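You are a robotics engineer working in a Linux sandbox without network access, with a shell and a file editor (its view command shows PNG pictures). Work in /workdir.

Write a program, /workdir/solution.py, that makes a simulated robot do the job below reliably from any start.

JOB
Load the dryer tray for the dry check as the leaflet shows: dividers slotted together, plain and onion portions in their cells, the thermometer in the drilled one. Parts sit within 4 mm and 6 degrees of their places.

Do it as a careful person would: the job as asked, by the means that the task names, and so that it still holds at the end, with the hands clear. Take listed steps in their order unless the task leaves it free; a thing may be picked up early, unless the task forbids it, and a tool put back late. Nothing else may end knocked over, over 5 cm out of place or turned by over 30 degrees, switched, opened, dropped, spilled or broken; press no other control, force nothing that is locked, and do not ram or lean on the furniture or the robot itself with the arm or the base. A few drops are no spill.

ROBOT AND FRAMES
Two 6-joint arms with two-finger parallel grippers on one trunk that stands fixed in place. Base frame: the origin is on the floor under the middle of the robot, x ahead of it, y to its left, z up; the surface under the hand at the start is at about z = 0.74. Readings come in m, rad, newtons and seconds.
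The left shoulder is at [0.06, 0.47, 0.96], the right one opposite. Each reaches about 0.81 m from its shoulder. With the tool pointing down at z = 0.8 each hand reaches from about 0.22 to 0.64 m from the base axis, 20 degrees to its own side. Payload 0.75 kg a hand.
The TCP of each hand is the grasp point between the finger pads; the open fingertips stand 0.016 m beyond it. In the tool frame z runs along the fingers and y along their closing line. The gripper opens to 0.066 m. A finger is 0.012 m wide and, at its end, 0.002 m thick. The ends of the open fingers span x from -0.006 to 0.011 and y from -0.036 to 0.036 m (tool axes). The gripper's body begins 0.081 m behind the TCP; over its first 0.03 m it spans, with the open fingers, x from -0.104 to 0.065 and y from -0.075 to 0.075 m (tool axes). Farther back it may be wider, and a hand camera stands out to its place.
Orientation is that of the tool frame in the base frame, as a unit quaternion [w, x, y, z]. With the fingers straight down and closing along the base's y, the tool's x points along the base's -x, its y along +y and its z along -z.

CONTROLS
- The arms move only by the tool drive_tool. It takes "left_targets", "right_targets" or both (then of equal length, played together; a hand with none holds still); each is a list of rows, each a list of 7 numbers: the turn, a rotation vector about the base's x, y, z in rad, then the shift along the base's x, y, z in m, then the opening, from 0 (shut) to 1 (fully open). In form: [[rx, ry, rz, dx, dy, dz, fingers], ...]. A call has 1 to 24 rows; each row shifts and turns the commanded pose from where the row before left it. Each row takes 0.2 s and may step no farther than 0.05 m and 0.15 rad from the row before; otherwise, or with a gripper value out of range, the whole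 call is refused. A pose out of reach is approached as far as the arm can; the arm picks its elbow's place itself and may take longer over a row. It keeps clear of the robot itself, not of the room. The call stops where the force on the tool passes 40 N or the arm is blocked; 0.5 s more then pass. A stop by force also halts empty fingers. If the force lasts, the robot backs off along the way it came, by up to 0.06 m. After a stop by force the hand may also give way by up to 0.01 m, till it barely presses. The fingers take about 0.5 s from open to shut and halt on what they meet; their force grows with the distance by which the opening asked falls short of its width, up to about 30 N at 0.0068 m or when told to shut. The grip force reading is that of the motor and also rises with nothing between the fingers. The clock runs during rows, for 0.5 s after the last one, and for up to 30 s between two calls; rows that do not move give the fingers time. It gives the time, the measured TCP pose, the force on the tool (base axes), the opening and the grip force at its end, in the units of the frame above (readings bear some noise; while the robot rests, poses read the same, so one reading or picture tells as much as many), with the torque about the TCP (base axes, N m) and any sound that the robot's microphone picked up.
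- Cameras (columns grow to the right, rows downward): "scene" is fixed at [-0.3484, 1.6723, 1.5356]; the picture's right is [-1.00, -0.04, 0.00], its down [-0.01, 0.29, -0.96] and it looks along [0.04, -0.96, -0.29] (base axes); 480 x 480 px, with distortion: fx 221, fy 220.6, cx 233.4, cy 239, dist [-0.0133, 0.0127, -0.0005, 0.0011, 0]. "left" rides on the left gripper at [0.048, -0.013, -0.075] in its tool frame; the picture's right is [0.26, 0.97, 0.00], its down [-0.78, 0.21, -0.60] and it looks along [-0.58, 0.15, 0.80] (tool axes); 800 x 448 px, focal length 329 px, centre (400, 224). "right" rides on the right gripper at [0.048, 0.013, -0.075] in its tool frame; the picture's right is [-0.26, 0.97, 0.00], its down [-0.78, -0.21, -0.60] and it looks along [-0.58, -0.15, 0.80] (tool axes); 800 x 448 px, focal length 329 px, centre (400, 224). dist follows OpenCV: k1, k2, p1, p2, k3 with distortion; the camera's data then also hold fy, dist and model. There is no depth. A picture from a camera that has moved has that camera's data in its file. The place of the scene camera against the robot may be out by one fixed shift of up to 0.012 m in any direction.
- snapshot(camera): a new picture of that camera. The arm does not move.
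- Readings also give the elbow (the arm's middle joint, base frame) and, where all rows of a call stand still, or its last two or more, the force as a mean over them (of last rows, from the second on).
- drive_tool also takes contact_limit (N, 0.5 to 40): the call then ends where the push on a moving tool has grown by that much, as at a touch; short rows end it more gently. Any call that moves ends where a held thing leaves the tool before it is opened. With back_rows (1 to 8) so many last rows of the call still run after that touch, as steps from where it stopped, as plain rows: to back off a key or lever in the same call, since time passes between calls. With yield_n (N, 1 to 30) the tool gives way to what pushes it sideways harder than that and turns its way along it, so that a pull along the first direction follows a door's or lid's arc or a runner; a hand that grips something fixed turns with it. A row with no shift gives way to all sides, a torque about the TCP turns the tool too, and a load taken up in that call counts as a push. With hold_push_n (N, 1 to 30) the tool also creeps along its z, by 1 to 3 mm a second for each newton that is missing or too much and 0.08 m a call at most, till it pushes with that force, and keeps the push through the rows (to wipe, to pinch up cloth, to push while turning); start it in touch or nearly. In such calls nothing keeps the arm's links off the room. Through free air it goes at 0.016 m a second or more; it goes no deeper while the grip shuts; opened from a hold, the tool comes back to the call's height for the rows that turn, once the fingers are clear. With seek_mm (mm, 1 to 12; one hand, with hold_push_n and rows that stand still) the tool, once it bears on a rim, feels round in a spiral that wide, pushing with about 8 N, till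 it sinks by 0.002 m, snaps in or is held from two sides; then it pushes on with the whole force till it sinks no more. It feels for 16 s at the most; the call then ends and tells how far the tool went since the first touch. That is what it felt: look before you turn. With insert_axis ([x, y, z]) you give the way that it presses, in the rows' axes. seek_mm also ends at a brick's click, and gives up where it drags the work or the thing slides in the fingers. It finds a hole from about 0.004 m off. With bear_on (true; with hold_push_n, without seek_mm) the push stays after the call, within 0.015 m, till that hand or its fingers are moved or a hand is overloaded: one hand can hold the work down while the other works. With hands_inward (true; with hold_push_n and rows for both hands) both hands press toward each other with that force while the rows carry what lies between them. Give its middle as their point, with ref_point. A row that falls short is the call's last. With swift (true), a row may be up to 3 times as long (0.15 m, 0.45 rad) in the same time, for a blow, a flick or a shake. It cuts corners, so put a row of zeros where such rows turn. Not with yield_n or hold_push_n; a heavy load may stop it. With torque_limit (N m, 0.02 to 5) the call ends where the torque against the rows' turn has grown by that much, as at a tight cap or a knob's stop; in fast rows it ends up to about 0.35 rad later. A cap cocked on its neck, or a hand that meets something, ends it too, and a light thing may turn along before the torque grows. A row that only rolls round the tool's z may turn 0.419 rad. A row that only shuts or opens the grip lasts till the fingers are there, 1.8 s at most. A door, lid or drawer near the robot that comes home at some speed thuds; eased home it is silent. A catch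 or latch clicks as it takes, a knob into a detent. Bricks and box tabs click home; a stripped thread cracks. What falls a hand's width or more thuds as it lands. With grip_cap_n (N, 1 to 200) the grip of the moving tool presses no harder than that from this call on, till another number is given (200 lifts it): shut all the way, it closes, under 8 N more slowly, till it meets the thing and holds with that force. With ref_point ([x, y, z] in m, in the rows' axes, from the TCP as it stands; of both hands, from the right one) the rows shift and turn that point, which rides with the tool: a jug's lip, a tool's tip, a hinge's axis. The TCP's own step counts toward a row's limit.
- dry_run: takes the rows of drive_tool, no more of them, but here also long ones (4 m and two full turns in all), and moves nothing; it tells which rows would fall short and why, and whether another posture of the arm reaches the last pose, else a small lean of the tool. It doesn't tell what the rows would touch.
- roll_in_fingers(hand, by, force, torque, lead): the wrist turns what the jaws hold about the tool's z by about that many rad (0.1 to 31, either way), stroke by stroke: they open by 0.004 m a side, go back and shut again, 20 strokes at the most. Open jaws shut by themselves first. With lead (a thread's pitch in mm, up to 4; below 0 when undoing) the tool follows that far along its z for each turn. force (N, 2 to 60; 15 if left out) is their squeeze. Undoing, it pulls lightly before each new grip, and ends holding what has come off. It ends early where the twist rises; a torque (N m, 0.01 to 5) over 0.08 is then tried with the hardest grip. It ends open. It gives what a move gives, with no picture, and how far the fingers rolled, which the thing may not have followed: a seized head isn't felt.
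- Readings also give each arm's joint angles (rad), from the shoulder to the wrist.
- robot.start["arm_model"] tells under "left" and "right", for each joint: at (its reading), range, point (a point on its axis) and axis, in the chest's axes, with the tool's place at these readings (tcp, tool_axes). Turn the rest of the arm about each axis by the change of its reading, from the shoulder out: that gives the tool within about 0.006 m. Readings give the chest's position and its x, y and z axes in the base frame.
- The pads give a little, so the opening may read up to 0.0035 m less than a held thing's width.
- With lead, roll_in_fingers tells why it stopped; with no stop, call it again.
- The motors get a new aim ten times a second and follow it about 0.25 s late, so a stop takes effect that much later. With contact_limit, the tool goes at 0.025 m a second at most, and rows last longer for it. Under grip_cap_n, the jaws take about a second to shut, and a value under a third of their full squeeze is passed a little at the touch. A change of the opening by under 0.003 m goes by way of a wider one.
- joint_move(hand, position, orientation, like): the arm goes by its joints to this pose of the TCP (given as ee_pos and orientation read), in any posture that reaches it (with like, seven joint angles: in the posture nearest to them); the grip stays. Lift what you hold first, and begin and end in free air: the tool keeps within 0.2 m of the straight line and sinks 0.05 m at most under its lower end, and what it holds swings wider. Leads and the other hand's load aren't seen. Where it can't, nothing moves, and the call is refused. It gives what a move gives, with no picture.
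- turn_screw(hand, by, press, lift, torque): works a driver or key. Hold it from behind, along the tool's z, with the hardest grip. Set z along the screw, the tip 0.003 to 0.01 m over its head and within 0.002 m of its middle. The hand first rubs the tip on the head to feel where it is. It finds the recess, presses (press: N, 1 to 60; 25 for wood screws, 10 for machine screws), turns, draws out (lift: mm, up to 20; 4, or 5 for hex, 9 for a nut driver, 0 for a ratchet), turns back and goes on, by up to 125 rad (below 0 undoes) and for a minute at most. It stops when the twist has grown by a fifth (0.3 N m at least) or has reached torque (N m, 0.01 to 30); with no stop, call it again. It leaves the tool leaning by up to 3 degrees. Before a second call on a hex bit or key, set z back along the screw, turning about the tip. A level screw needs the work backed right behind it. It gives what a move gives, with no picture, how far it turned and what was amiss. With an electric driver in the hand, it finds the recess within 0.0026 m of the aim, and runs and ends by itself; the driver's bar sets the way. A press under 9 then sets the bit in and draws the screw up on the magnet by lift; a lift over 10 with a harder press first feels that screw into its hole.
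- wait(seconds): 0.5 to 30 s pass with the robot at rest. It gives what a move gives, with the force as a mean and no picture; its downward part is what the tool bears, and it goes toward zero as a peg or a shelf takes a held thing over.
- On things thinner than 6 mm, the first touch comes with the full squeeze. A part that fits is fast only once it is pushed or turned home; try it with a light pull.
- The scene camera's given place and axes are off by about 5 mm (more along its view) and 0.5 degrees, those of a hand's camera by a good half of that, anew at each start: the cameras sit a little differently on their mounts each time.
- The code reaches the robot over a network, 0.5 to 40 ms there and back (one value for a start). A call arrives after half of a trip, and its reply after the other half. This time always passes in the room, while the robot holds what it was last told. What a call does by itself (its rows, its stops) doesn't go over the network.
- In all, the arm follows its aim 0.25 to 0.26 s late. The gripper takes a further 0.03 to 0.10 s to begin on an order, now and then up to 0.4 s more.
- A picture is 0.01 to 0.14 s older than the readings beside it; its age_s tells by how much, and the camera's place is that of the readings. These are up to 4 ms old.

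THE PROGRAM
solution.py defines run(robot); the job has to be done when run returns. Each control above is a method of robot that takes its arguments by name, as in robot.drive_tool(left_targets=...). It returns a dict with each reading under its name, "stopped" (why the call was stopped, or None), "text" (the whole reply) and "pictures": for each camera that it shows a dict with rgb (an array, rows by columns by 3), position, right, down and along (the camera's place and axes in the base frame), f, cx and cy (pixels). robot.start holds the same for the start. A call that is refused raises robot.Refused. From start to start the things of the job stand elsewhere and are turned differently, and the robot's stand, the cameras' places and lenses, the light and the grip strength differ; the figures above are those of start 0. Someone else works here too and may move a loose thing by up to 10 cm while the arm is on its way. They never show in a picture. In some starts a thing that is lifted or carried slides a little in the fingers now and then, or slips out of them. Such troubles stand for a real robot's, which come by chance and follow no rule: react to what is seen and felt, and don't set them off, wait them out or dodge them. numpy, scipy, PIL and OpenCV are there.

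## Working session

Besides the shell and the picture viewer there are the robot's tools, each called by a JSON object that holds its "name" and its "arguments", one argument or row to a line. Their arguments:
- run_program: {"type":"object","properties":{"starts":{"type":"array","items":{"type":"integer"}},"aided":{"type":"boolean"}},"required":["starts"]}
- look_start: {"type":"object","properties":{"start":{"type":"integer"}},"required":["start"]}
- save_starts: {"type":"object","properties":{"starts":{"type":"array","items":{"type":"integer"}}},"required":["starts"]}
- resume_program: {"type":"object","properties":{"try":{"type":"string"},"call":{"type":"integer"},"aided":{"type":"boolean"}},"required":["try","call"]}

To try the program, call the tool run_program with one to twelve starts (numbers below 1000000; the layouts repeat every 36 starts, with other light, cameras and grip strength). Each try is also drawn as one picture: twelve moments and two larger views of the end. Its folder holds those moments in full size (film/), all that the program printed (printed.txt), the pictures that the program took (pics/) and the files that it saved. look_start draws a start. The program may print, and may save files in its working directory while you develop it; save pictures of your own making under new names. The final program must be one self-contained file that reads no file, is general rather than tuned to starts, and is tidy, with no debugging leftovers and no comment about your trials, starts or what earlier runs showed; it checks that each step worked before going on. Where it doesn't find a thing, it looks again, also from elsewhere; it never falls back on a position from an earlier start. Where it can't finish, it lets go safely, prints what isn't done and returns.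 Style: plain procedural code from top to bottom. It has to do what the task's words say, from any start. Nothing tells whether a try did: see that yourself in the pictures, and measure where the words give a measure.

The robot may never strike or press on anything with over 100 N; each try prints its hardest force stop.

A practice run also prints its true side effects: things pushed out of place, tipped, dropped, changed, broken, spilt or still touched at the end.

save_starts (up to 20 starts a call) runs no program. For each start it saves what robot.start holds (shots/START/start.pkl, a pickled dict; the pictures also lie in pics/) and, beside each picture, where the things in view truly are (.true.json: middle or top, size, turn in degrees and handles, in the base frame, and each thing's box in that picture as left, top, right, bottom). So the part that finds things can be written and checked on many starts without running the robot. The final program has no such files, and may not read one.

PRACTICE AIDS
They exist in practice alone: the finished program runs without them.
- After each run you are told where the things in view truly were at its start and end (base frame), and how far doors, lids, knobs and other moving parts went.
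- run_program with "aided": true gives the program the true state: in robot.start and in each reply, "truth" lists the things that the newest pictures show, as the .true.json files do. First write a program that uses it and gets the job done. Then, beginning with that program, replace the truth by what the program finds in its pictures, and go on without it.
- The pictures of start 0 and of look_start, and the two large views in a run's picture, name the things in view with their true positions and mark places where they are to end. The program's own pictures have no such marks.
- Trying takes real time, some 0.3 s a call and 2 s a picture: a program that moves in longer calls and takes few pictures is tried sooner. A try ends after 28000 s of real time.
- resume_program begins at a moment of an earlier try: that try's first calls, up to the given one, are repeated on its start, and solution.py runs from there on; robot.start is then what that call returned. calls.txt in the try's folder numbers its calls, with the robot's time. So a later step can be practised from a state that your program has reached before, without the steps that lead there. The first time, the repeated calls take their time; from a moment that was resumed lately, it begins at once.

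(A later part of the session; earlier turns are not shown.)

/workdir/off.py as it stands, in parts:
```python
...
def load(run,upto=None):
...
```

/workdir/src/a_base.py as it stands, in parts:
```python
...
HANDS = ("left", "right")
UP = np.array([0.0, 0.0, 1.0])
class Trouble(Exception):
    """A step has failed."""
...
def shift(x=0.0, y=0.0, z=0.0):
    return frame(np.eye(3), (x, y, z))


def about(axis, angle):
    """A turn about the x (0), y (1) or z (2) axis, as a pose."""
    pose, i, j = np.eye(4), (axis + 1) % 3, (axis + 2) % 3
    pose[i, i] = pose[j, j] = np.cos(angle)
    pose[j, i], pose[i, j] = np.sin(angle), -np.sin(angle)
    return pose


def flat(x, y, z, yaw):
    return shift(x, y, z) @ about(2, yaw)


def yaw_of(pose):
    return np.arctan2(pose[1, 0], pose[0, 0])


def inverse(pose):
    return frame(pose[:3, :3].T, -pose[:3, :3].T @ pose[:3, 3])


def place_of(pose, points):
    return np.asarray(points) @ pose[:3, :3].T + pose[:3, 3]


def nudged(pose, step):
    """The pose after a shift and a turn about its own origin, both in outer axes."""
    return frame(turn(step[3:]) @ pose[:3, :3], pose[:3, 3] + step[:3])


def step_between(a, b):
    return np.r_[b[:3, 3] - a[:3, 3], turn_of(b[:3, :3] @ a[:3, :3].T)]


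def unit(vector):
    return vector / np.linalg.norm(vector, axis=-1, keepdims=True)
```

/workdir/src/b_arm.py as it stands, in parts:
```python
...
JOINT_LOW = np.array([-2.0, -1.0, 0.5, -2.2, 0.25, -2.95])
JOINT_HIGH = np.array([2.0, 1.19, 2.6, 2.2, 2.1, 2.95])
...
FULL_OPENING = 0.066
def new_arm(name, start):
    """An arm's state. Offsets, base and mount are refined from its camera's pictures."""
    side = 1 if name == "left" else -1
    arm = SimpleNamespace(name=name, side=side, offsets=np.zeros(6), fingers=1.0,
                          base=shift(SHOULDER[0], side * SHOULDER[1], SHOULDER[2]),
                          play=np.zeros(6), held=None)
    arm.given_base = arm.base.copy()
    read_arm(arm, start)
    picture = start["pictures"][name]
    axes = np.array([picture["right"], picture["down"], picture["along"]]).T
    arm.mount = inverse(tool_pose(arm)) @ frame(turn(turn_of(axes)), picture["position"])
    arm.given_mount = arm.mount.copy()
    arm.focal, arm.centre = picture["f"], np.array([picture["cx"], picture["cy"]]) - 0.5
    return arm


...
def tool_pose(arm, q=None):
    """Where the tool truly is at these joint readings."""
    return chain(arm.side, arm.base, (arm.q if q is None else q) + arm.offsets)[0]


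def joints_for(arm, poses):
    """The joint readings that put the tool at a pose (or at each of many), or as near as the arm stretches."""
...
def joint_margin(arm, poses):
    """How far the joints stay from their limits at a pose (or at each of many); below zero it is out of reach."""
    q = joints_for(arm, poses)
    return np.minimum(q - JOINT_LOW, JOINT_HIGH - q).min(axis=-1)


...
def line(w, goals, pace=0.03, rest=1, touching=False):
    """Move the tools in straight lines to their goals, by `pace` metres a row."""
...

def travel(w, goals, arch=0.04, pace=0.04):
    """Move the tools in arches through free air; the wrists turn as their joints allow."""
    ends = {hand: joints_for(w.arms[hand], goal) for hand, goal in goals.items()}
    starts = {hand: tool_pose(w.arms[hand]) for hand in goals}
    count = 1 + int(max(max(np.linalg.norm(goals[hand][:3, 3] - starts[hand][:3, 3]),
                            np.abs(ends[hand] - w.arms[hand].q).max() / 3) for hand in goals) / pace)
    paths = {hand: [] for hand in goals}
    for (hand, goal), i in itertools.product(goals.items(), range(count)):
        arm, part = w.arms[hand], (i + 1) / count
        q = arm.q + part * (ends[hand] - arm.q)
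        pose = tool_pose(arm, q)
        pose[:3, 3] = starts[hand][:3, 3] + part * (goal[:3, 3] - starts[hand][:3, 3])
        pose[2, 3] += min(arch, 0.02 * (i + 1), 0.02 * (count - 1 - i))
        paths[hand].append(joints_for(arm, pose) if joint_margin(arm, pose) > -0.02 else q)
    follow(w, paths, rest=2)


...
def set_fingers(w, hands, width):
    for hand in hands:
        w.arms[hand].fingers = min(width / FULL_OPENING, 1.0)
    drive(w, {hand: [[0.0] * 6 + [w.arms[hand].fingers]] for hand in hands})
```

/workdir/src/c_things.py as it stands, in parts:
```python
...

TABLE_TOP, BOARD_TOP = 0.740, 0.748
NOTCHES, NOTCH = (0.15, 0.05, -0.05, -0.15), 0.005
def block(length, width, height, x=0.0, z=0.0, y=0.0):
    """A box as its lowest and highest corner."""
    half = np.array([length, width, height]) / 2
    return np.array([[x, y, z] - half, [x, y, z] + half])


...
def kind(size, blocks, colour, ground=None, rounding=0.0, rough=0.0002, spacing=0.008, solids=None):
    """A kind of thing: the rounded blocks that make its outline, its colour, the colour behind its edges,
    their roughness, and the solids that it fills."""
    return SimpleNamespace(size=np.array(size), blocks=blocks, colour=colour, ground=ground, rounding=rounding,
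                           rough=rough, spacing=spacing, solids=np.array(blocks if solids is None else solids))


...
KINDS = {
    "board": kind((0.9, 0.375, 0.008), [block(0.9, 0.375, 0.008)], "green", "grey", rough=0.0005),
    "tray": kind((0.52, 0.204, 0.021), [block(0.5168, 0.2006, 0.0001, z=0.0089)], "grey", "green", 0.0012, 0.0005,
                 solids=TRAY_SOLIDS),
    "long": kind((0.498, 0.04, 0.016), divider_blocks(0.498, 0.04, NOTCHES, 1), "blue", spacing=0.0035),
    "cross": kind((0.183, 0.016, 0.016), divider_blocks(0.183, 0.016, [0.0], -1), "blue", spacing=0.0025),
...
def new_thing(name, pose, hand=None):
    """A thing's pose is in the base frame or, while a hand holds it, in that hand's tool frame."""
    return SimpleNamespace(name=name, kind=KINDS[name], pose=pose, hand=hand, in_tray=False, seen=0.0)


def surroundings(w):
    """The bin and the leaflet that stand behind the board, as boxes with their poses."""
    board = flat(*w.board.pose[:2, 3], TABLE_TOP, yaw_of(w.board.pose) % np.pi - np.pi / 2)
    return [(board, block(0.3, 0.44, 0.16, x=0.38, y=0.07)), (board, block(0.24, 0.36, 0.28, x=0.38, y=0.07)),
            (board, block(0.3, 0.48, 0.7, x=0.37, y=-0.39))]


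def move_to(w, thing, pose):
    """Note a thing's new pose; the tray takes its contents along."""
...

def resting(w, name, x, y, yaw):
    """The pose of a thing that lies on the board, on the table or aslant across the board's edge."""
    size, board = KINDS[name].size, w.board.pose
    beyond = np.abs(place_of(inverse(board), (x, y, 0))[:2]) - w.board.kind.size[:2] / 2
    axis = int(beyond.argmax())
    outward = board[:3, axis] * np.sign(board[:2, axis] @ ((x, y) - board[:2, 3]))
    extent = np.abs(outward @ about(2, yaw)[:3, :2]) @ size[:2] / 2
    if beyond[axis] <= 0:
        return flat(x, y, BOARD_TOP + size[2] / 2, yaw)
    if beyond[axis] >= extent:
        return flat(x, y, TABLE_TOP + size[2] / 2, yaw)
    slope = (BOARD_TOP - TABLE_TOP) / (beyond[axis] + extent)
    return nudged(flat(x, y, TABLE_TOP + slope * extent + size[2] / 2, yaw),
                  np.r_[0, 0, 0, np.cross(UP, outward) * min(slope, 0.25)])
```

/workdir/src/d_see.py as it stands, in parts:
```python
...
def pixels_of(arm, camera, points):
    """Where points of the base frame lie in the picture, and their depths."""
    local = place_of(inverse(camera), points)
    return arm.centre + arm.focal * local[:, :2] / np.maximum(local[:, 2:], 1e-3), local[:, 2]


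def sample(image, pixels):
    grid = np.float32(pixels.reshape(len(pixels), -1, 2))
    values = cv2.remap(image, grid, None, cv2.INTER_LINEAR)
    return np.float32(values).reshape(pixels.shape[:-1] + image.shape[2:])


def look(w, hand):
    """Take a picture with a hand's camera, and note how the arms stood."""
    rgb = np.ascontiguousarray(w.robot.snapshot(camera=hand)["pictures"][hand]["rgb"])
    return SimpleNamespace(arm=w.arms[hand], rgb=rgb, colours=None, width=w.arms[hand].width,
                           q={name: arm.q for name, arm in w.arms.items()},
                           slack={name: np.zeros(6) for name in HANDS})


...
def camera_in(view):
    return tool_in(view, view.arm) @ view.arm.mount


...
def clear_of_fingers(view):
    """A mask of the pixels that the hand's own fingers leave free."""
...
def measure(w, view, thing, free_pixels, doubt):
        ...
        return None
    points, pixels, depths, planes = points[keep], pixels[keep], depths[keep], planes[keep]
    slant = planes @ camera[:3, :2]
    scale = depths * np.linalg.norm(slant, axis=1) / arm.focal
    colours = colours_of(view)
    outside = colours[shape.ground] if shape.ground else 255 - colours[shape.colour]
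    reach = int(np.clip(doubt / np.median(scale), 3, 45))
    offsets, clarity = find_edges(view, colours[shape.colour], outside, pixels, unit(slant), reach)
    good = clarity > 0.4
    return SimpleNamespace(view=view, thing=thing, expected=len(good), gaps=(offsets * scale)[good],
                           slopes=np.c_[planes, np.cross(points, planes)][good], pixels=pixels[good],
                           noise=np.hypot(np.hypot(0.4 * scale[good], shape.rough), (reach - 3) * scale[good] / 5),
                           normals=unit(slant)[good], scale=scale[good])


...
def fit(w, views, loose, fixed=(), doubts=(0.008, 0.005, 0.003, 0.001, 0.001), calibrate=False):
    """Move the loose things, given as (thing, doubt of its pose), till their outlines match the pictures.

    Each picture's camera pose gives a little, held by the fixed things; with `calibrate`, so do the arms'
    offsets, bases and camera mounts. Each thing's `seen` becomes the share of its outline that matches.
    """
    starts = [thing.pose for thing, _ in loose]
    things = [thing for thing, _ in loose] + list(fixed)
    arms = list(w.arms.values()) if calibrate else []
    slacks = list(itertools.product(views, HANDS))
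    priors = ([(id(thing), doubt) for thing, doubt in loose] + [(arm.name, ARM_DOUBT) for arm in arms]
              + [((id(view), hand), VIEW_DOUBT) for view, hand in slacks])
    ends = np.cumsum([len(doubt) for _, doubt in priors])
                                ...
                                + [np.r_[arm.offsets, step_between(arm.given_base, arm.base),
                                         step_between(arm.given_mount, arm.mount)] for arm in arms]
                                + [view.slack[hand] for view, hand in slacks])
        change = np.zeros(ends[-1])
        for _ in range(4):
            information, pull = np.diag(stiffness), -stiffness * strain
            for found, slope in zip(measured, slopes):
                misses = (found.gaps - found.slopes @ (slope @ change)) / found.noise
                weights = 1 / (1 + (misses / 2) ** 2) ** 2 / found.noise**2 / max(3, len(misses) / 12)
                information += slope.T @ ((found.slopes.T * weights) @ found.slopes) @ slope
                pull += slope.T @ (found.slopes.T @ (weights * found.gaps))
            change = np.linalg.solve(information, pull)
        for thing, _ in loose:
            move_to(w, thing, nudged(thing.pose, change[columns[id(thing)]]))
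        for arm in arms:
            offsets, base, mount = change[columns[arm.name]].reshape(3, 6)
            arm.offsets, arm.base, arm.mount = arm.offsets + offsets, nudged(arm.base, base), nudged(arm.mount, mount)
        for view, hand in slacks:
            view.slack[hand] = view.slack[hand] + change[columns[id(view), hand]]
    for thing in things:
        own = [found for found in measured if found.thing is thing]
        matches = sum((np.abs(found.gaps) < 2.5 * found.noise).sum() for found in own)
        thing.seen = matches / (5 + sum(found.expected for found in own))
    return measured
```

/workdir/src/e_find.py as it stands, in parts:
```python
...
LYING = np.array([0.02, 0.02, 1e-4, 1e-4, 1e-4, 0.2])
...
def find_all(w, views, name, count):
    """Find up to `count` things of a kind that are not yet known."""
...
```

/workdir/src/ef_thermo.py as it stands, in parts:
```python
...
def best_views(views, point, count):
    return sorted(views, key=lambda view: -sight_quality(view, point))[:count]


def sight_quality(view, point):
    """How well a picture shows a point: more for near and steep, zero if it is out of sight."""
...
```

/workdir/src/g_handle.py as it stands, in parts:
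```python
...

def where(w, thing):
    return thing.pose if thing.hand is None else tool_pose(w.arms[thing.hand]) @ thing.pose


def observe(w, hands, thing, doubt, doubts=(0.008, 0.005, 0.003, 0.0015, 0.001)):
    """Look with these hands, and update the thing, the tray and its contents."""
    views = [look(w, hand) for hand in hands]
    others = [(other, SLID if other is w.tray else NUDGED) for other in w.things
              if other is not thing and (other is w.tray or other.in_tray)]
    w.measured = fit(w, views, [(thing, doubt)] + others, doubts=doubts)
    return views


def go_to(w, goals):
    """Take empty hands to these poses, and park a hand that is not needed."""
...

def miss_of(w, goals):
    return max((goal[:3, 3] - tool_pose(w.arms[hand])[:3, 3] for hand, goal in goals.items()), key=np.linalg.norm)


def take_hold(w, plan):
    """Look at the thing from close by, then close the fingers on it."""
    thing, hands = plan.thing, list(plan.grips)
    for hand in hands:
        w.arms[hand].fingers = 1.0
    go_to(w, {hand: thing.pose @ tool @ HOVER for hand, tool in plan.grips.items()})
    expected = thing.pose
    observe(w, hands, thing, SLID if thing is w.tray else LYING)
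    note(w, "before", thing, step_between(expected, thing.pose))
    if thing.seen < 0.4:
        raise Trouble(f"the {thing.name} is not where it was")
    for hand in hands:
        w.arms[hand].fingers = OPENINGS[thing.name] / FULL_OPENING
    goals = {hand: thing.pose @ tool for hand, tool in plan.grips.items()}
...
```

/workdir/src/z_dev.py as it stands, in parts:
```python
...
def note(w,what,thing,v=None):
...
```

View /workdir/v/m.png

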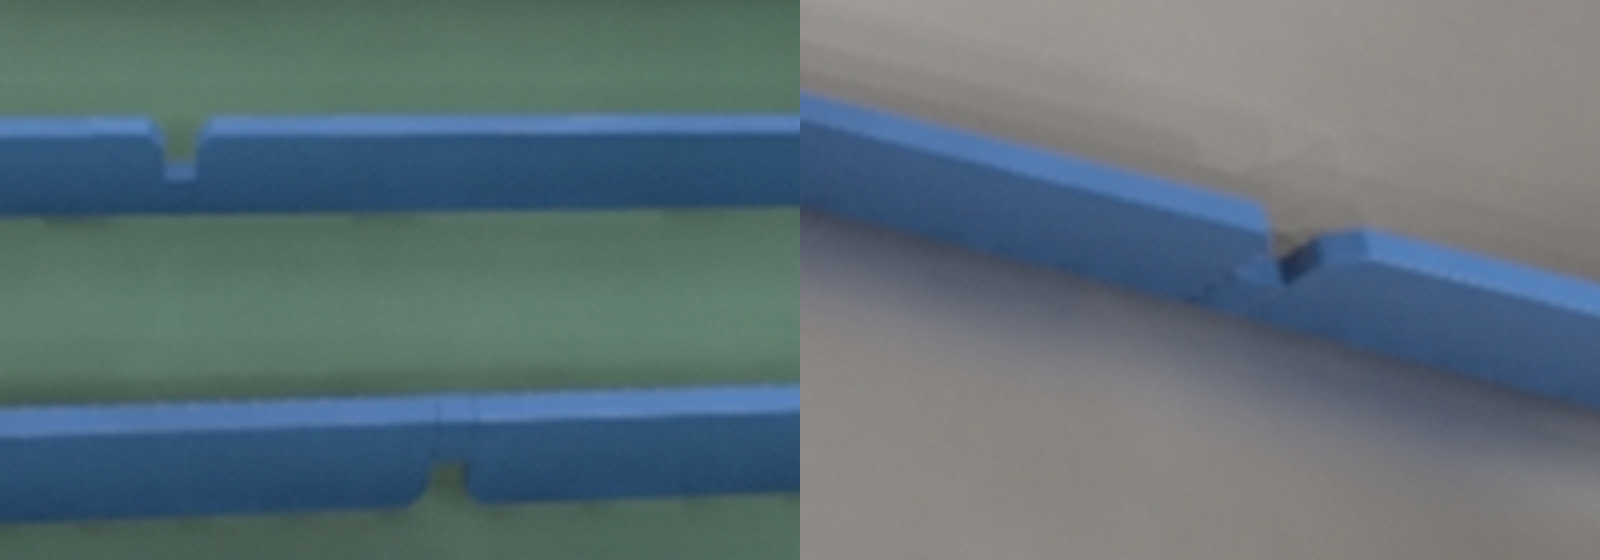

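```bash
cd /workdir && ls runs/013_start1 runs/013_start1/film runs/011_start1/pics | tr '\n' ' ' | cut -c1-1500; echo; cat runs/013_start1/pics/002_right.json | head -c 600; echo; python - <<'E'
import pickle
L=pickle.load(open('/workdir/runs/011_start1/log.pkl','rb'))
print(L[34][0],L[34][2]['truth'][:2], len(L[34][2]['truth']))
print([ (l[0],len(l[2].get('truth') or [])) for l in L[30:45]])
E
```

```text
runs/011_start1/pics: 000_left.json 000_left.png 000_right.json 000_right.png 000_scene.json 000_scene.png 002_left.json 002_left.png 003_right.json 003_right.png 006_left.json 006_left.png 007_right.json 007_right.png 009_left.json 009_left.png 010_right.json 010_right.png 013_left.json 013_left.png 014_right.json 014_right.png 016_left.json 016_left.png 017_right.json 017_right.png 020_left.json 020_left.png 021_right.json 021_right.png 024_left.json 024_left.png 025_right.json 025_right.png 027_left.json 027_left.png 028_right.json 028_right.png 031_left.json 031_left.png 032_right.json 032_right.png 034_left.json 034_left.png 035_right.json 035_right.png 039_left.json 039_left.png 040_right.json 040_right.png 051_left.json 051_left.png 052_right.json 052_right.png 065_left.json 065_left.png 066_right.json 066_right.png 070_left.json 070_left.png 071_right.json 071_right.png 084_left.json 084_left.png 085_right.json 085_right.png 089_left.json 089_left.png 100_left.json 100_left.png 113_left.json 113_left.png 115_left.json 115_left.png  runs/013_start1: calls.txt film film.png log.pkl pics printed.txt solution.py  runs/013_start1/film: 00_0s.png 01_0s.png 02_6s.png 03_6s.png 04_6s.png 05_6s.png 06_12s.png 07_12s.png 08_12s.png 09_12s.png 10_14s.png 11_14s.png 

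{"position": [0.5305, -0.4953, 0.9358], "right": [0.0747, 0.995, 0.0662], "down": [0.6292, -0.0986, 0.7711], "along": [0.7737, -0.0159, -0.6334], "f": 329.3, "cx": 400.0, "cy": 224.0, "age_s": 0.034}
snapshot [{'name': 'dryer tray', 'centre': [0.579, 0.02, 0.758], 'size': [0.52, 0.204, 0.021], 'yaw': -90.0, 'tilt': 0, 'foot_top_z': [0.748, 0.769]}, {'name': 'long divider', 'centre': [0.431, 0.02, 0.756], 'size': [0.498, 0.04, 0.016], 'yaw': -90.0, 'tilt': 0, 'foot_top_z': [0.748, 0.764]}] 16
[('snapshot', 16), ('drive_tool', 16), ('drive_tool', 16), ('snapshot', 16), ('snapshot', 16), ('drive_tool', 16), ('drive_tool', 16), ('drive_tool', 16), ('drive_tool', 16), ('drive_tool', 16), ('drive_tool', 16), ('drive_tool', 16), ('drive_tool', 16), ('snapshot', 16), ('snapshot', 16)]
```

```bash
cd /workdir && python - <<'E'
import re
p='src/d_see.py';s=open(p).read()
s=s.replace('''    good = clarity > 0.4
    return SimpleNamespace(view=view, thing=thing, expected=len(good), gaps=(offsets * scale)[good],
                           slopes=np.c_[planes, np.cross(points, planes)][good], pixels=pixels[good],
                           noise=np.hypot(np.hypot(0.4 * scale[good], shape.rough), (reach - 3) * scale[good] / 5),
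                           normals=unit(slant)[good], scale=scale[good])
''','''    return SimpleNamespace(view=view, thing=thing, clear=clarity > 0.4, gaps=offsets * scale,
                           slopes=np.c_[planes, np.cross(points, planes)], ends=np.abs(planes @ pose[:3, 0]) > 0.4,
                           noise=np.hypot(np.hypot(0.4 * scale, shape.rough), (reach - 3) * scale / 5),
                           pixels=pixels, normals=unit(slant), scale=scale)  # dev
''')
s=s.replace("weights = 1 / (1 + (misses / 2) ** 2) ** 2 / found.noise**2 / max(3, len(misses) / 12)","weights = found.clear / (1 + (misses / 2) ** 2) ** 2 / found.noise**2 / max(3, found.clear.sum() / 12)")
s=s.replace('''        own = [found for found in measured if found.thing is thing]
        matches = sum((np.abs(found.gaps) < 2.5 * found.noise).sum() for found in own)
        thing.seen = matches / (5 + sum(found.expected for found in own))
    return measured
''','''        own = [(found.clear & (np.abs(found.gaps) < 2.5 * found.noise), found.ends)
               for found in measured if found.thing is thing]
        matches, ends = np.hstack([np.zeros((2, 0), bool), *own])
        thing.shown, thing.seen = len(matches), matches.sum() / (5 + len(matches))
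        thing.ends_seen = (matches & ends).sum() / (2 + ends.sum())
    w.measured = measured  # dev
''')
s=s.replace('''    offsets, bases and camera mounts. Each thing's `seen` becomes the share of its outline that matches.''','''    offsets, bases and camera mounts. Each thing's `shown` becomes the number of its outline's points in view,
    `seen` the share of them that match, and `ends_seen` that share at its ends.''')
open(p,'w').write(s)

p='src/c_things.py';s=open(p).read()
s=s.replace("return SimpleNamespace(name=name, kind=KINDS[name], pose=pose, hand=hand, in_tray=False, seen=0.0)",
"return SimpleNamespace(name=name, sort=name, kind=KINDS[name], pose=pose, hand=hand, in_tray=False,\n                           shown=0, seen=0.0, ends_seen=0.0, sighting=0.0)")
s=s.replace("TABLE_TOP, BOARD_TOP = 0.740, 0.748","TABLE_TOP, BOARD_TOP, TRAY_FLOOR = 0.740, 0.748, 0.751")
s=s.replace('''def resting(w, name, x, y, yaw):
    """The pose of a thing that lies on the board, on the table or aslant across the board's edge."""
    size, board = KINDS[name].size, w.board.pose
''','''def where(w, thing):
    return thing.pose if thing.hand is None else tool_pose(w.arms[thing.hand]) @ thing.pose


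def over_tray(w, x, y):
    return (np.abs(place_of(inverse(w.tray.pose), (x, y, 0))[:2]) < w.tray.kind.size[:2] / 2).all()


def resting(w, name, x, y, yaw):
    """The pose of a thing that lies in the tray, on the board, on the table or aslant across the board's edge."""
    size, board = KINDS[name].size, w.board.pose
    if over_tray(w, x, y):
        return flat(x, y, TRAY_FLOOR + size[2] / 2, yaw)
''')
open(p,'w').write(s)

p='src/b_arm.py';s=open(p).read()
s=s.replace("play=np.zeros(6), held=None)","play=np.zeros(6))")
s=s.replace('''def travel(w, goals''','''def miss_of(w, goals):
    return max((goal[:3, 3] - tool_pose(w.arms[hand])[:3, 3] for hand, goal in goals.items()), key=np.linalg.norm)


def raised(goals, height):
    return {hand: shift(z=height) @ goal for hand, goal in goals.items()}


def settle(w, goals, tolerance=0.0008, touching=False):
    """Move to the goals slowly, and again while the tools stand beside them."""
    for _ in range(3):
        line(w, goals, 0.008, touching=touching)
        if np.abs(miss_of(w, goals)[:2]).max() < tolerance:
            break


def travel(w, goals''')
open(p,'w').write(s)
E
cat > src/f_plan.py <<'E'
# ------------------------------------------------------------------ choosing grips and viewpoints

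FINGERTIP, PINCH = 0.016, 0.010
HOVER, CLOSE, ENTRY, CARRY_HEIGHT = 0.062, 0.04, 0.022, 0.82
OPENINGS = {"portion": FULL_OPENING, "cross": 0.02, "long": 0.02, "tray": 0.02}
TWO_HANDED = ("long", "tray")
BODY_POINTS = np.array(list(itertools.product(np.linspace(-0.104, 0.065, 9), np.linspace(-0.075, 0.075, 7),
                                              (-0.081, -0.111))))


def finger_points(width):
    return np.array([(x * (0.007 + 0.2 * depth) + 0.001, side * (width / 2 + out * (0.002 + 0.41 * depth)),
                      FINGERTIP - depth) for depth in (0, 0.005, 0.01, 0.016, 0.024, 0.035, 0.05)
                     for x in (-1, -0.33, 0.33, 1) for side in (-1, 1) for out in (0, 1)])


def hand_boxes(tool, width):
    """A gripper's fingers, body and wrist, as boxes with their poses."""
    return [(tool, block(0.05, width + 0.05, 0.07, x=0.005, z=-0.046)),
            (tool, block(0.169, 0.15, 0.03, x=-0.0195, z=-0.096)), (tool, block(0.14, 0.13, 0.15, x=0.01, z=-0.186))]


def boxes_of(things):
    return [(thing.pose, solid) for thing in things if thing.hand is None for solid in thing.kind.solids]


def room_boxes(w, left_out=None):
    """The table, what stands behind the board, and the things, as boxes with their poses."""
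    return ([(np.eye(4), block(4, 4, 0.2, z=TABLE_TOP - 0.1))] + surroundings(w)
            + boxes_of(thing for thing in w.things if thing is not left_out))


def obstacles(boxes):
    """Boxes as their inverse poses and half sizes."""
    return (np.array([inverse(pose @ shift(*corners.mean(axis=0))) for pose, corners in boxes]),
            np.array([(corners[1] - corners[0]) / 2 for _, corners in boxes]))


def clearance(around, points):
    """The least distance from the points to the obstacles; below zero they are inside."""
    poses, halves = around
    beyond = np.abs(points @ poses[:, :3, :3].transpose(0, 2, 1) + poses[:, None, :3, 3]) - halves[:, None]
    return (np.linalg.norm(np.maximum(beyond, 0), axis=2) + np.minimum(beyond.max(axis=2), 0)).min()


def crowding(around, tool, width):
    """A cost for the gripper's coming too near to anything at this pose."""
    return (max(0, 0.004 - clearance(around, place_of(tool, finger_points(width)))) * 1500
            + max(0, 0.012 - clearance(around, place_of(tool, BODY_POINTS))) * 2000)


def drawn_back(tools, height):
    """Tool poses drawn back from a grip till they are this much higher, with the grip well in the camera's view."""
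    tools, aside = tools.copy(), 0.014
    depths = (height - aside * tools[..., 2:3, 0]) / tools[..., 2:3, 2]
    tools[..., :3, 3] += aside * tools[..., :3, 0] + depths * tools[..., :3, 2]
    return tools


def lifted(pose):
    return shift(z=CARRY_HEIGHT - pose[2, 3]) @ pose


def pinches(spots):
    """Grips across a thing's y at spots (x, y, lowest point of the fingers, cost) and at any lean:
    the tool's poses in the thing's frame, and their costs."""
    tools, costs = [], []
    for (x, y, z, cost), flip, lean in itertools.product(spots, (0, np.pi), np.radians(np.arange(-35, 51, 5))):
        height = z + (FINGERTIP - PINCH) * np.cos(lean) + 0.007 * abs(np.sin(lean))
        tools.append(flat(x, y, height, flip) @ about(1, np.pi - lean) @ shift(z=-PINCH))
        costs.append(cost + 4 * (lean - 0.1) ** 2)
    return np.array(tools), np.array(costs)


def both_ways(offsets):
    return sorted({sign * offset for offset in offsets for sign in (-1, 1)})


GRIPS = {
    "portion": pinches([(x, 0, z, 5000 * x**2 + 200 * (z + 0.006)) for x in both_ways((0, 0.008, 0.016, 0.026, 0.035))
                        for z in (-0.006, -0.001)]),
    "cross": pinches([(x, 0, -0.004, 1200 * x**2) for x in both_ways((0.017, 0.023, 0.03, 0.04, 0.05, 0.06))]),
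    "long": pinches([(x, 0, -0.004, 10 * abs(abs(x) - 0.19)) for x in both_ways((0.11, 0.19, 0.215))]),
    "tray": pinches([(x, -0.098, 0.001, 10 * abs(abs(x) - 0.2)) for x in both_ways((0.1, 0.2, 0.22))]),
}


def plan_grip(thing, start, goal, arm, around, limit):
    """The cheapest grip with which an arm takes the thing from the start to the goal: its cost and pose, or None."""
    tools, costs = GRIPS[thing.name]
    way = [nudged(start, part * step_between(start, goal)) for part in np.linspace(0, 1, 7)]
    way = [start, *(way if thing.name == "tray" else map(lifted, way)), goal]
    q = joints_for(arm, np.array([drawn_back(start @ tools, HOVER), *(pose @ tools for pose in way),
                                  drawn_back(goal @ tools, HOVER)]))
    margins = np.minimum(q - JOINT_LOW, JOINT_HIGH - q).min(axis=(0, 2))
    usable = (margins > 0) & (np.abs(np.diff(q, axis=0)).max(axis=(0, 2)) < 1.2)
    if thing.name in TWO_HANDED:
        usable &= (tools[:, :3, 3] @ start[1, :3]) * arm.side > 0
    costs, best = np.where(usable, costs + 20 * np.maximum(0.12 - margins, 0), np.inf), None
    for i in np.argsort(costs)[:150]:
        if costs[i] >= limit:
            break
        cost = costs[i] + sum(crowding(around, pose @ tools[i], OPENINGS[thing.name]) for pose in (start, goal))
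        if cost < limit:
            limit, best = cost, (cost, tools[i])
    return best


def plan_move(w, thing, start, goal, limit=25.0):
    """The cheapest way to move a thing that may end either way round: its grips by hand, end pose and cost."""
    around, best = obstacles(room_boxes(w, thing)), None
    for end in (goal, goal @ about(2, np.pi)):
        if thing.name in TWO_HANDED:
            teams = [HANDS] if end[:3, 0] @ start[:3, 0] > 0 else []
        else:
            teams = [[hand] for hand in HANDS]
        for hands in teams:
            grips = [plan_grip(thing, start, end, w.arms[hand], around, limit) for hand in hands]
            if all(grips):
                limit = max(cost for cost, _ in grips)
                best = SimpleNamespace(thing=thing, grips={hand: tool for hand, (_, tool) in zip(hands, grips)},
                                       end=end, cost=limit)
    return best


def viewpoint(w, arm, target, heading, tilt, distance, others=()):
    """A free pose from which an arm's camera sees the target past the fingertips, as nearly as can be along
    this heading, tilt from the vertical and distance. Other boxes may be in the way. Returns its cost, too."""
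    sight = arm.mount[:3, :3] @ unit(np.array([0, -0.29, 1]))
    changes = np.array(list(itertools.product(np.radians(np.arange(-180, 180, 15)),
                                              np.radians(np.arange(-50, 21, 10)), (0, 0.04, 0.08, 0.14))))
    tools = np.array([flat(*target, heading + swing + arm.side * 0.26) @ about(1, np.pi + 0.34 - tilt - lean)
                      @ shift(*-(arm.mount[:3, 3] + (distance + farther) * sight)) for swing, lean, farther in changes])
    costs = np.where(joint_margin(arm, tools) > 0.03, np.abs(changes) @ (1, 1.3, 8), np.inf)
    around = obstacles(room_boxes(w) + list(others))
    gripper = np.vstack([BODY_POINTS, finger_points(FULL_OPENING), BODY_POINTS * (0.7, 0.9, 2)])
    for i in np.argsort(costs)[:np.isfinite(costs).sum()]:
        if clearance(around, place_of(tools[i], gripper)) > 0.025:
            return costs[i], tools[i]
    return np.inf, None


E
cat > src/g_look.py <<'E'
# ------------------------------------------------------------------ keeping track of things

SURVEY = [(0.30, 0.33, 0.98, 0, -5), (0.36, 0.54, 0.98, 0, -5), (0.55, 0.54, 0.96, 0, 0), (0.54, 0.33, 0.96, 0, 0),
          (0.52, 0.40, 0.93, -100, -10), (0.45, 0.24, 0.87, -85, 20), (0.37, 0.15, 0.85, -15, 25),
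          (0.47, 0.16, 0.92, 0, -10), (0.40, 0.14, 0.88, 85, -15), (0.42, 0.30, 0.94, 50, 10)]
COUNTS = {"long": 1, "cross": 4, "portion": 10}
NUDGED = np.array([0.001, 0.001, 1e-4, 1e-4, 1e-4, 0.01])
SLID = np.array([0.003, 0.003, 1e-4, 1e-4, 1e-4, 0.008])
PLACED = np.array([0.005, 0.005, 0.003, 0.05, 0.05, 0.06])
FALLEN = np.array([0.02, 0.02, 0.012, 0.25, 0.25, 0.2])
HELD = np.array([0.004, 0.0006, 0.003, 0.012, 0.06, 0.012])


def parking(arm):
    return flat(0.3, 0.52 * arm.side, 0.95, 0) @ about(1, np.pi)


def go_to(w, goals):
    """Take empty, open hands to these poses, and park a hand that is not needed."""
    goals = dict(goals)
    for hand, arm in w.arms.items():
        arm.fingers = 1.0
        if hand not in goals and np.linalg.norm(miss_of(w, {hand: parking(arm)})) > 0.05:
            goals[hand] = parking(arm)
    if goals:
        travel(w, goals)


def survey(w, again):
    """Pictures of the whole table from both hands; each time again from somewhat other places."""
    views, chance = [], np.random.default_rng(again)
    for spot in SURVEY:
        x, y, z, yaw, lean = spot + min(again, 1) * chance.uniform((-0.04, 0, 0, -20, -6), (0, 0.04, 0.03, 20, 6))
        travel(w, {hand: flat(x, y * arm.side, z, np.radians(yaw) * arm.side) @ about(1, np.pi - np.radians(lean))
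                   for hand, arm in w.arms.items()}, 0.04 * (not views))
        views += [look(w, hand) for hand in HANDS]
    return views


def look_around(w, target, tilt=0.5, distance=0.22):
    """Three pictures of a spot from different sides, by the hand on its side."""
    arm = w.arms["left" if target[1] > 0 else "right"]
    views, outward = [], np.arctan2(*(target - arm.base[:3, 3])[1::-1])
    for swing in (-1.1, 0, 1.1):
        _, tool = viewpoint(w, arm, target, outward + swing, tilt, distance)
        if tool is not None:
            go_to(w, {arm.name: tool})
            views.append(look(w, arm.name))
    return views


def sort_portion(thing, views):
    """Tell plain from onion by the pale flakes on top, and the drilled one by its dark middle."""
    if not views:
        return
    view = best_views(views, thing.pose[:3, 3], 1)[0]
    quality = sight_quality(view, place_of(thing.pose, (0, 0, 0.011)))
    top = np.stack(np.meshgrid(np.arange(-36, 37), np.arange(-20, 21), [11]), axis=-1).reshape(-1, 3) / 1000
    pixels = pixels_of(view.arm, camera_in(view), place_of(thing.pose, top))[0].reshape(41, 73, 2)
    free, green = sample(clear_of_fingers(view), pixels) > 250, sample(view.rgb, pixels)[..., 1] + 4
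    if free.mean() > 0.3 and quality > thing.sighting:
        usual = np.median(green[free])
        flaked = np.log(np.percentile(green[free], 97) / usual) > 0.36
        drilled = cv2.blur(green, (5, 5))[17:24, 33:40].min() < 0.45 * usual
        thing.sort, thing.sighting = "drilled" if drilled else "onion" if flaked else "plain", quality
        thing.features = np.log(np.percentile(green[free], 97) / usual), cv2.blur(green, (5, 5))[17:24, 33:40].min() / usual  # dev


def refit(w, views, thing, doubt, doubts=(0.008, 0.005, 0.003, 0.0015, 0.001)):
    """Update a thing from the pictures, along with the tray and its contents."""
    others = [(other, SLID if other is w.tray else NUDGED) for other in w.things
              if other is not thing and (other is w.tray or other.in_tray)]
    fit(w, views, [(thing, doubt)] + others, doubts=doubts)


def locate(w, views, thing):
    """Update a thing that may lie aslant on others. One that lies nearly flat is taken to do so."""
    thing.in_tray = False
    refit(w, views, thing, PLACED if len(views) < 3 else FALLEN, (0.012, 0.008, 0.005, 0.003, 0.0015, 0.001))
    level = resting(w, thing.name, *thing.pose[:2, 3], yaw_of(thing.pose))
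    change = step_between(level, thing.pose)
    note(w, "located", thing, change)
    if abs(change[2]) < 0.004 and np.linalg.norm(change[3:]) < 0.07:
        thing.pose = level
        refit(w, views, thing, LYING, (0.004, 0.002, 0.001))
    thing.in_tray = over_tray(w, *thing.pose[:2, 3])


def missing(w):
    counts = {name: count - sum(thing.name == name for thing in w.things) for name, count in COUNTS.items()}
    return {name: count for name, count in counts.items() if count > 0}


def forget(w, things):
    w.things = [thing for thing in w.things if all(thing is not other for other in things)]


def take_stock(w, views):
    """Update all that the pictures show: forget what they belie, and find what is missing."""
    known = [thing for thing in w.things if thing.name in COUNTS]
    fit(w, views, [(w.tray, SLID)] + [(thing, SLID) for thing in known], doubts=(0.006, 0.003, 0.0015, 0.001))
    forget(w, [thing for thing in known if thing.shown > 60 and thing.seen < 0.3])
    for name, count in missing(w).items():
        for thing in find_all(w, views, name, count):
            w.things.append(thing)
            locate(w, views, thing)
            note(w, "found", thing)
            if thing.seen < 0.4:
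                forget(w, [thing])
    for thing in w.things:
        if thing.name == "portion":
            sort_portion(thing, views)


def find_again(w, spot):
    """Look for what is missing: first round a spot, then all over the table."""
    take_stock(w, look_around(w, np.r_[spot[:2], BOARD_TOP], distance=0.26))
    for _ in range(2):
        if missing(w):
            w.surveys += 1
            take_stock(w, survey(w, w.surveys))
    if missing(w):
        raise Trouble("cannot find every " + " and ".join(missing(w)))


E
cat > src/h_handle.py <<'E'
# ------------------------------------------------------------------ picking and placing

WIDTHS = {"portion": (0.05, 0.0615), "cross": (0.0008, 0.006), "long": (0.0008, 0.006), "tray": (0.002, 0.012)}


def holds(w, plan):
    low, high = WIDTHS[plan.thing.name]
    return all(low <= w.arms[hand].width <= high for hand in plan.grips)


def check_grip(w, plan):
    if not holds(w, plan):
        raise Trouble(f"the {plan.thing.name} is not in the fingers")


def take_hold(w, plan):
    """Look at the thing from close by, then close the fingers on it."""
    thing, hands = plan.thing, list(plan.grips)
    go_to(w, {hand: drawn_back(thing.pose @ tool, HOVER) for hand, tool in plan.grips.items()})
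    line(w, {hand: drawn_back(thing.pose @ tool, CLOSE) for hand, tool in plan.grips.items()}, 0.012, rest=2)
    views, expected, sort = [look(w, hand) for hand in hands], thing.pose, thing.sort
    refit(w, views, thing, SLID if thing is w.tray else LYING)
    note(w, "before", thing, step_between(expected, thing.pose))
    if thing.seen < 0.4 or thing.ends_seen < 0.25:
        raise Trouble(f"the {thing.name} is not where it was")
    if thing.name == "portion":
        sort_portion(thing, views)
        if thing.sort != sort:
            raise Trouble(f"the portion is {thing.sort}, not {sort}")
    for hand in hands:
        w.arms[hand].fingers = OPENINGS[thing.name] / FULL_OPENING
    goals = {hand: thing.pose @ tool for hand, tool in plan.grips.items()}
    settle(w, raised(goals, ENTRY), 0.0012)
    line(w, goals, 0.008, touching=True)
    note(w, "down", thing, miss_of(w, goals))
    if np.linalg.norm(miss_of(w, goals)) > 0.005:
        raise Trouble(f"the fingers are held up on their way to the {thing.name}")
    set_fingers(w, hands, 0)
    note(w, "shut", thing, miss_of(w, goals))
    check_grip(w, plan)


def tools_for(w, plan, pose):
    """The poses of the hands that put the thing, as they now hold it, at this pose."""
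    change = pose @ inverse(where(w, plan.thing))
    return {hand: change @ tool_pose(w.arms[hand]) for hand in plan.grips}


def let_go(w, plan):
    """Open the fingers and draw them back. Returns pictures of the thing from there."""
    thing, hands = plan.thing, list(plan.grips)
    thing.pose, thing.hand = where(w, thing), None
    set_fingers(w, hands, OPENINGS[thing.name])
    tools = {hand: tool_pose(w.arms[hand]) for hand in hands}
    line(w, raised(tools, ENTRY + 0.004), 0.013, rest=0)
    for hand in hands:
        w.arms[hand].fingers = 1.0
    line(w, {hand: drawn_back(tool, HOVER) for hand, tool in tools.items()}, 0.02, rest=3)
    return [look(w, hand) for hand in hands]


def watcher_for(w, hand, target):
    """Bring the other hand's camera to where it sees the target from its own side. Returns that hand, if any."""
    other = w.arms[HANDS[hand == "left"]]
    _, tool = viewpoint(w, other, target, -other.side * np.pi / 2, 1.05, 0.22,
                        hand_boxes(tool_pose(w.arms[hand]), w.arms[hand].width))
    if tool is None:
        return []
    travel(w, {other.name: tool})
    return [other.name]


def see_held(w, thing, hands):
    """Find how the thing sits in the fingers; it may have slid or swung in them."""
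    views, held = [look(w, hand) for hand in hands], thing.pose
    for along, swing in itertools.product((0, -0.012, 0.012), (0, -0.2, 0.2)):
        pivot = shift(along, 0, PINCH)
        thing.pose = pivot @ about(1, swing) @ shift(z=-PINCH) @ held
        refit(w, views, thing, HELD)
        note(w, "held", thing, step_between(held, thing.pose))
        if thing.seen > 0.55 and thing.ends_seen > 0.35:
            return
    thing.pose = held
    raise Trouble(f"the {thing.name} sits badly in the fingers")


def set_down(w, plan, base, place):
    """Lower the held thing to a place that is given in the base thing's frame, till it sits."""
    thing, hands = plan.thing, list(plan.grips)
    line(w, tools_for(w, plan, lifted(base.pose @ place)), 0.025, rest=0)
    line(w, tools_for(w, plan, shift(z=0.03) @ base.pose @ place), 0.012, rest=2)
    if thing.name == "cross" and base is not w.board:
        hands += watcher_for(w, hands[0], (base.pose @ place)[:3, 3] + 0.01 * UP)
    for _ in range(4):
        check_grip(w, plan)
        see_held(w, thing, hands)
        goals = tools_for(w, plan, base.pose @ place)
        settle(w, raised(goals, ENTRY))
        note(w, "entry", thing, miss_of(w, raised(goals, ENTRY)))
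        line(w, goals, 0.006, touching=True)
        note(w, "lower", thing, miss_of(w, goals))
        if miss_of(w, goals)[2] > -0.0035:
            return
        line(w, raised(goals, 0.028), 0.012, rest=2)
    raise Trouble(f"the {thing.name} does not go down into its place")


def carry(w, plan, base):
    """Pick a thing up and set it down at the plan's end, which rides with the base thing."""
    thing, hand = plan.thing, next(iter(plan.grips))
    place = inverse(base.pose) @ plan.end
    take_hold(w, plan)
    origin = thing.pose
    thing.pose, thing.hand, thing.in_tray = inverse(tool_pose(w.arms[hand])) @ origin, hand, False
    try:
        line(w, tools_for(w, plan, lifted(origin)), 0.016, rest=0)
        check_grip(w, plan)
        set_down(w, plan, base, place)
    except Trouble:
        if holds(w, plan):
            for pose in (lifted(where(w, thing)), lifted(origin), origin):
                line(w, tools_for(w, plan, pose), 0.016, touching=True)
        raise
    locate(w, let_go(w, plan), thing)
    note(w, "placed", thing, step_between(base.pose @ place, thing.pose))
    if thing.seen < 0.4:
        raise Trouble(f"the {thing.name} is not where it was put")


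def slide(w, plan):
    """Slide the tray or the long divider with both hands."""
    thing = plan.thing
    take_hold(w, plan)
    goals = tools_for(w, plan, plan.end)
    settle(w, goals, 0.001, touching=True)
    note(w, "slid", thing, miss_of(w, goals))
    move_to(w, thing, shift(*-miss_of(w, goals)[:2]) @ plan.end)
    refit(w, let_go(w, plan), thing, LYING, (0.015, 0.008, 0.004, 0.002, 0.001))
    note(w, "slid to", thing, step_between(plan.end, thing.pose))
    if thing.seen < 0.3:
        raise Trouble(f"the {thing.name} is not where it was put")


def withdraw(w):
    """Let go of everything and raise the hands."""
    for thing in w.things:
        thing.pose, thing.hand = where(w, thing), None
    for hand, arm in w.arms.items():
        tool = tool_pose(arm)
        if arm.fingers < 1 or tool[2, 3] < CARRY_HEIGHT:
            set_fingers(w, [hand], arm.width + 0.016)
            line(w, {hand: shift(z=max(CARRY_HEIGHT + 0.01 - tool[2, 3], 0.02)) @ tool}, 0.016)
            set_fingers(w, [hand], FULL_OPENING)


E
rm src/g_handle.py; grep -n "def press" -A10 src/b_arm.py | head -3
```

```text
205:def press(w, hands, force):
206-    """Push with this force through the joints' springs, then ease off again."""
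207-    paths = {}
```

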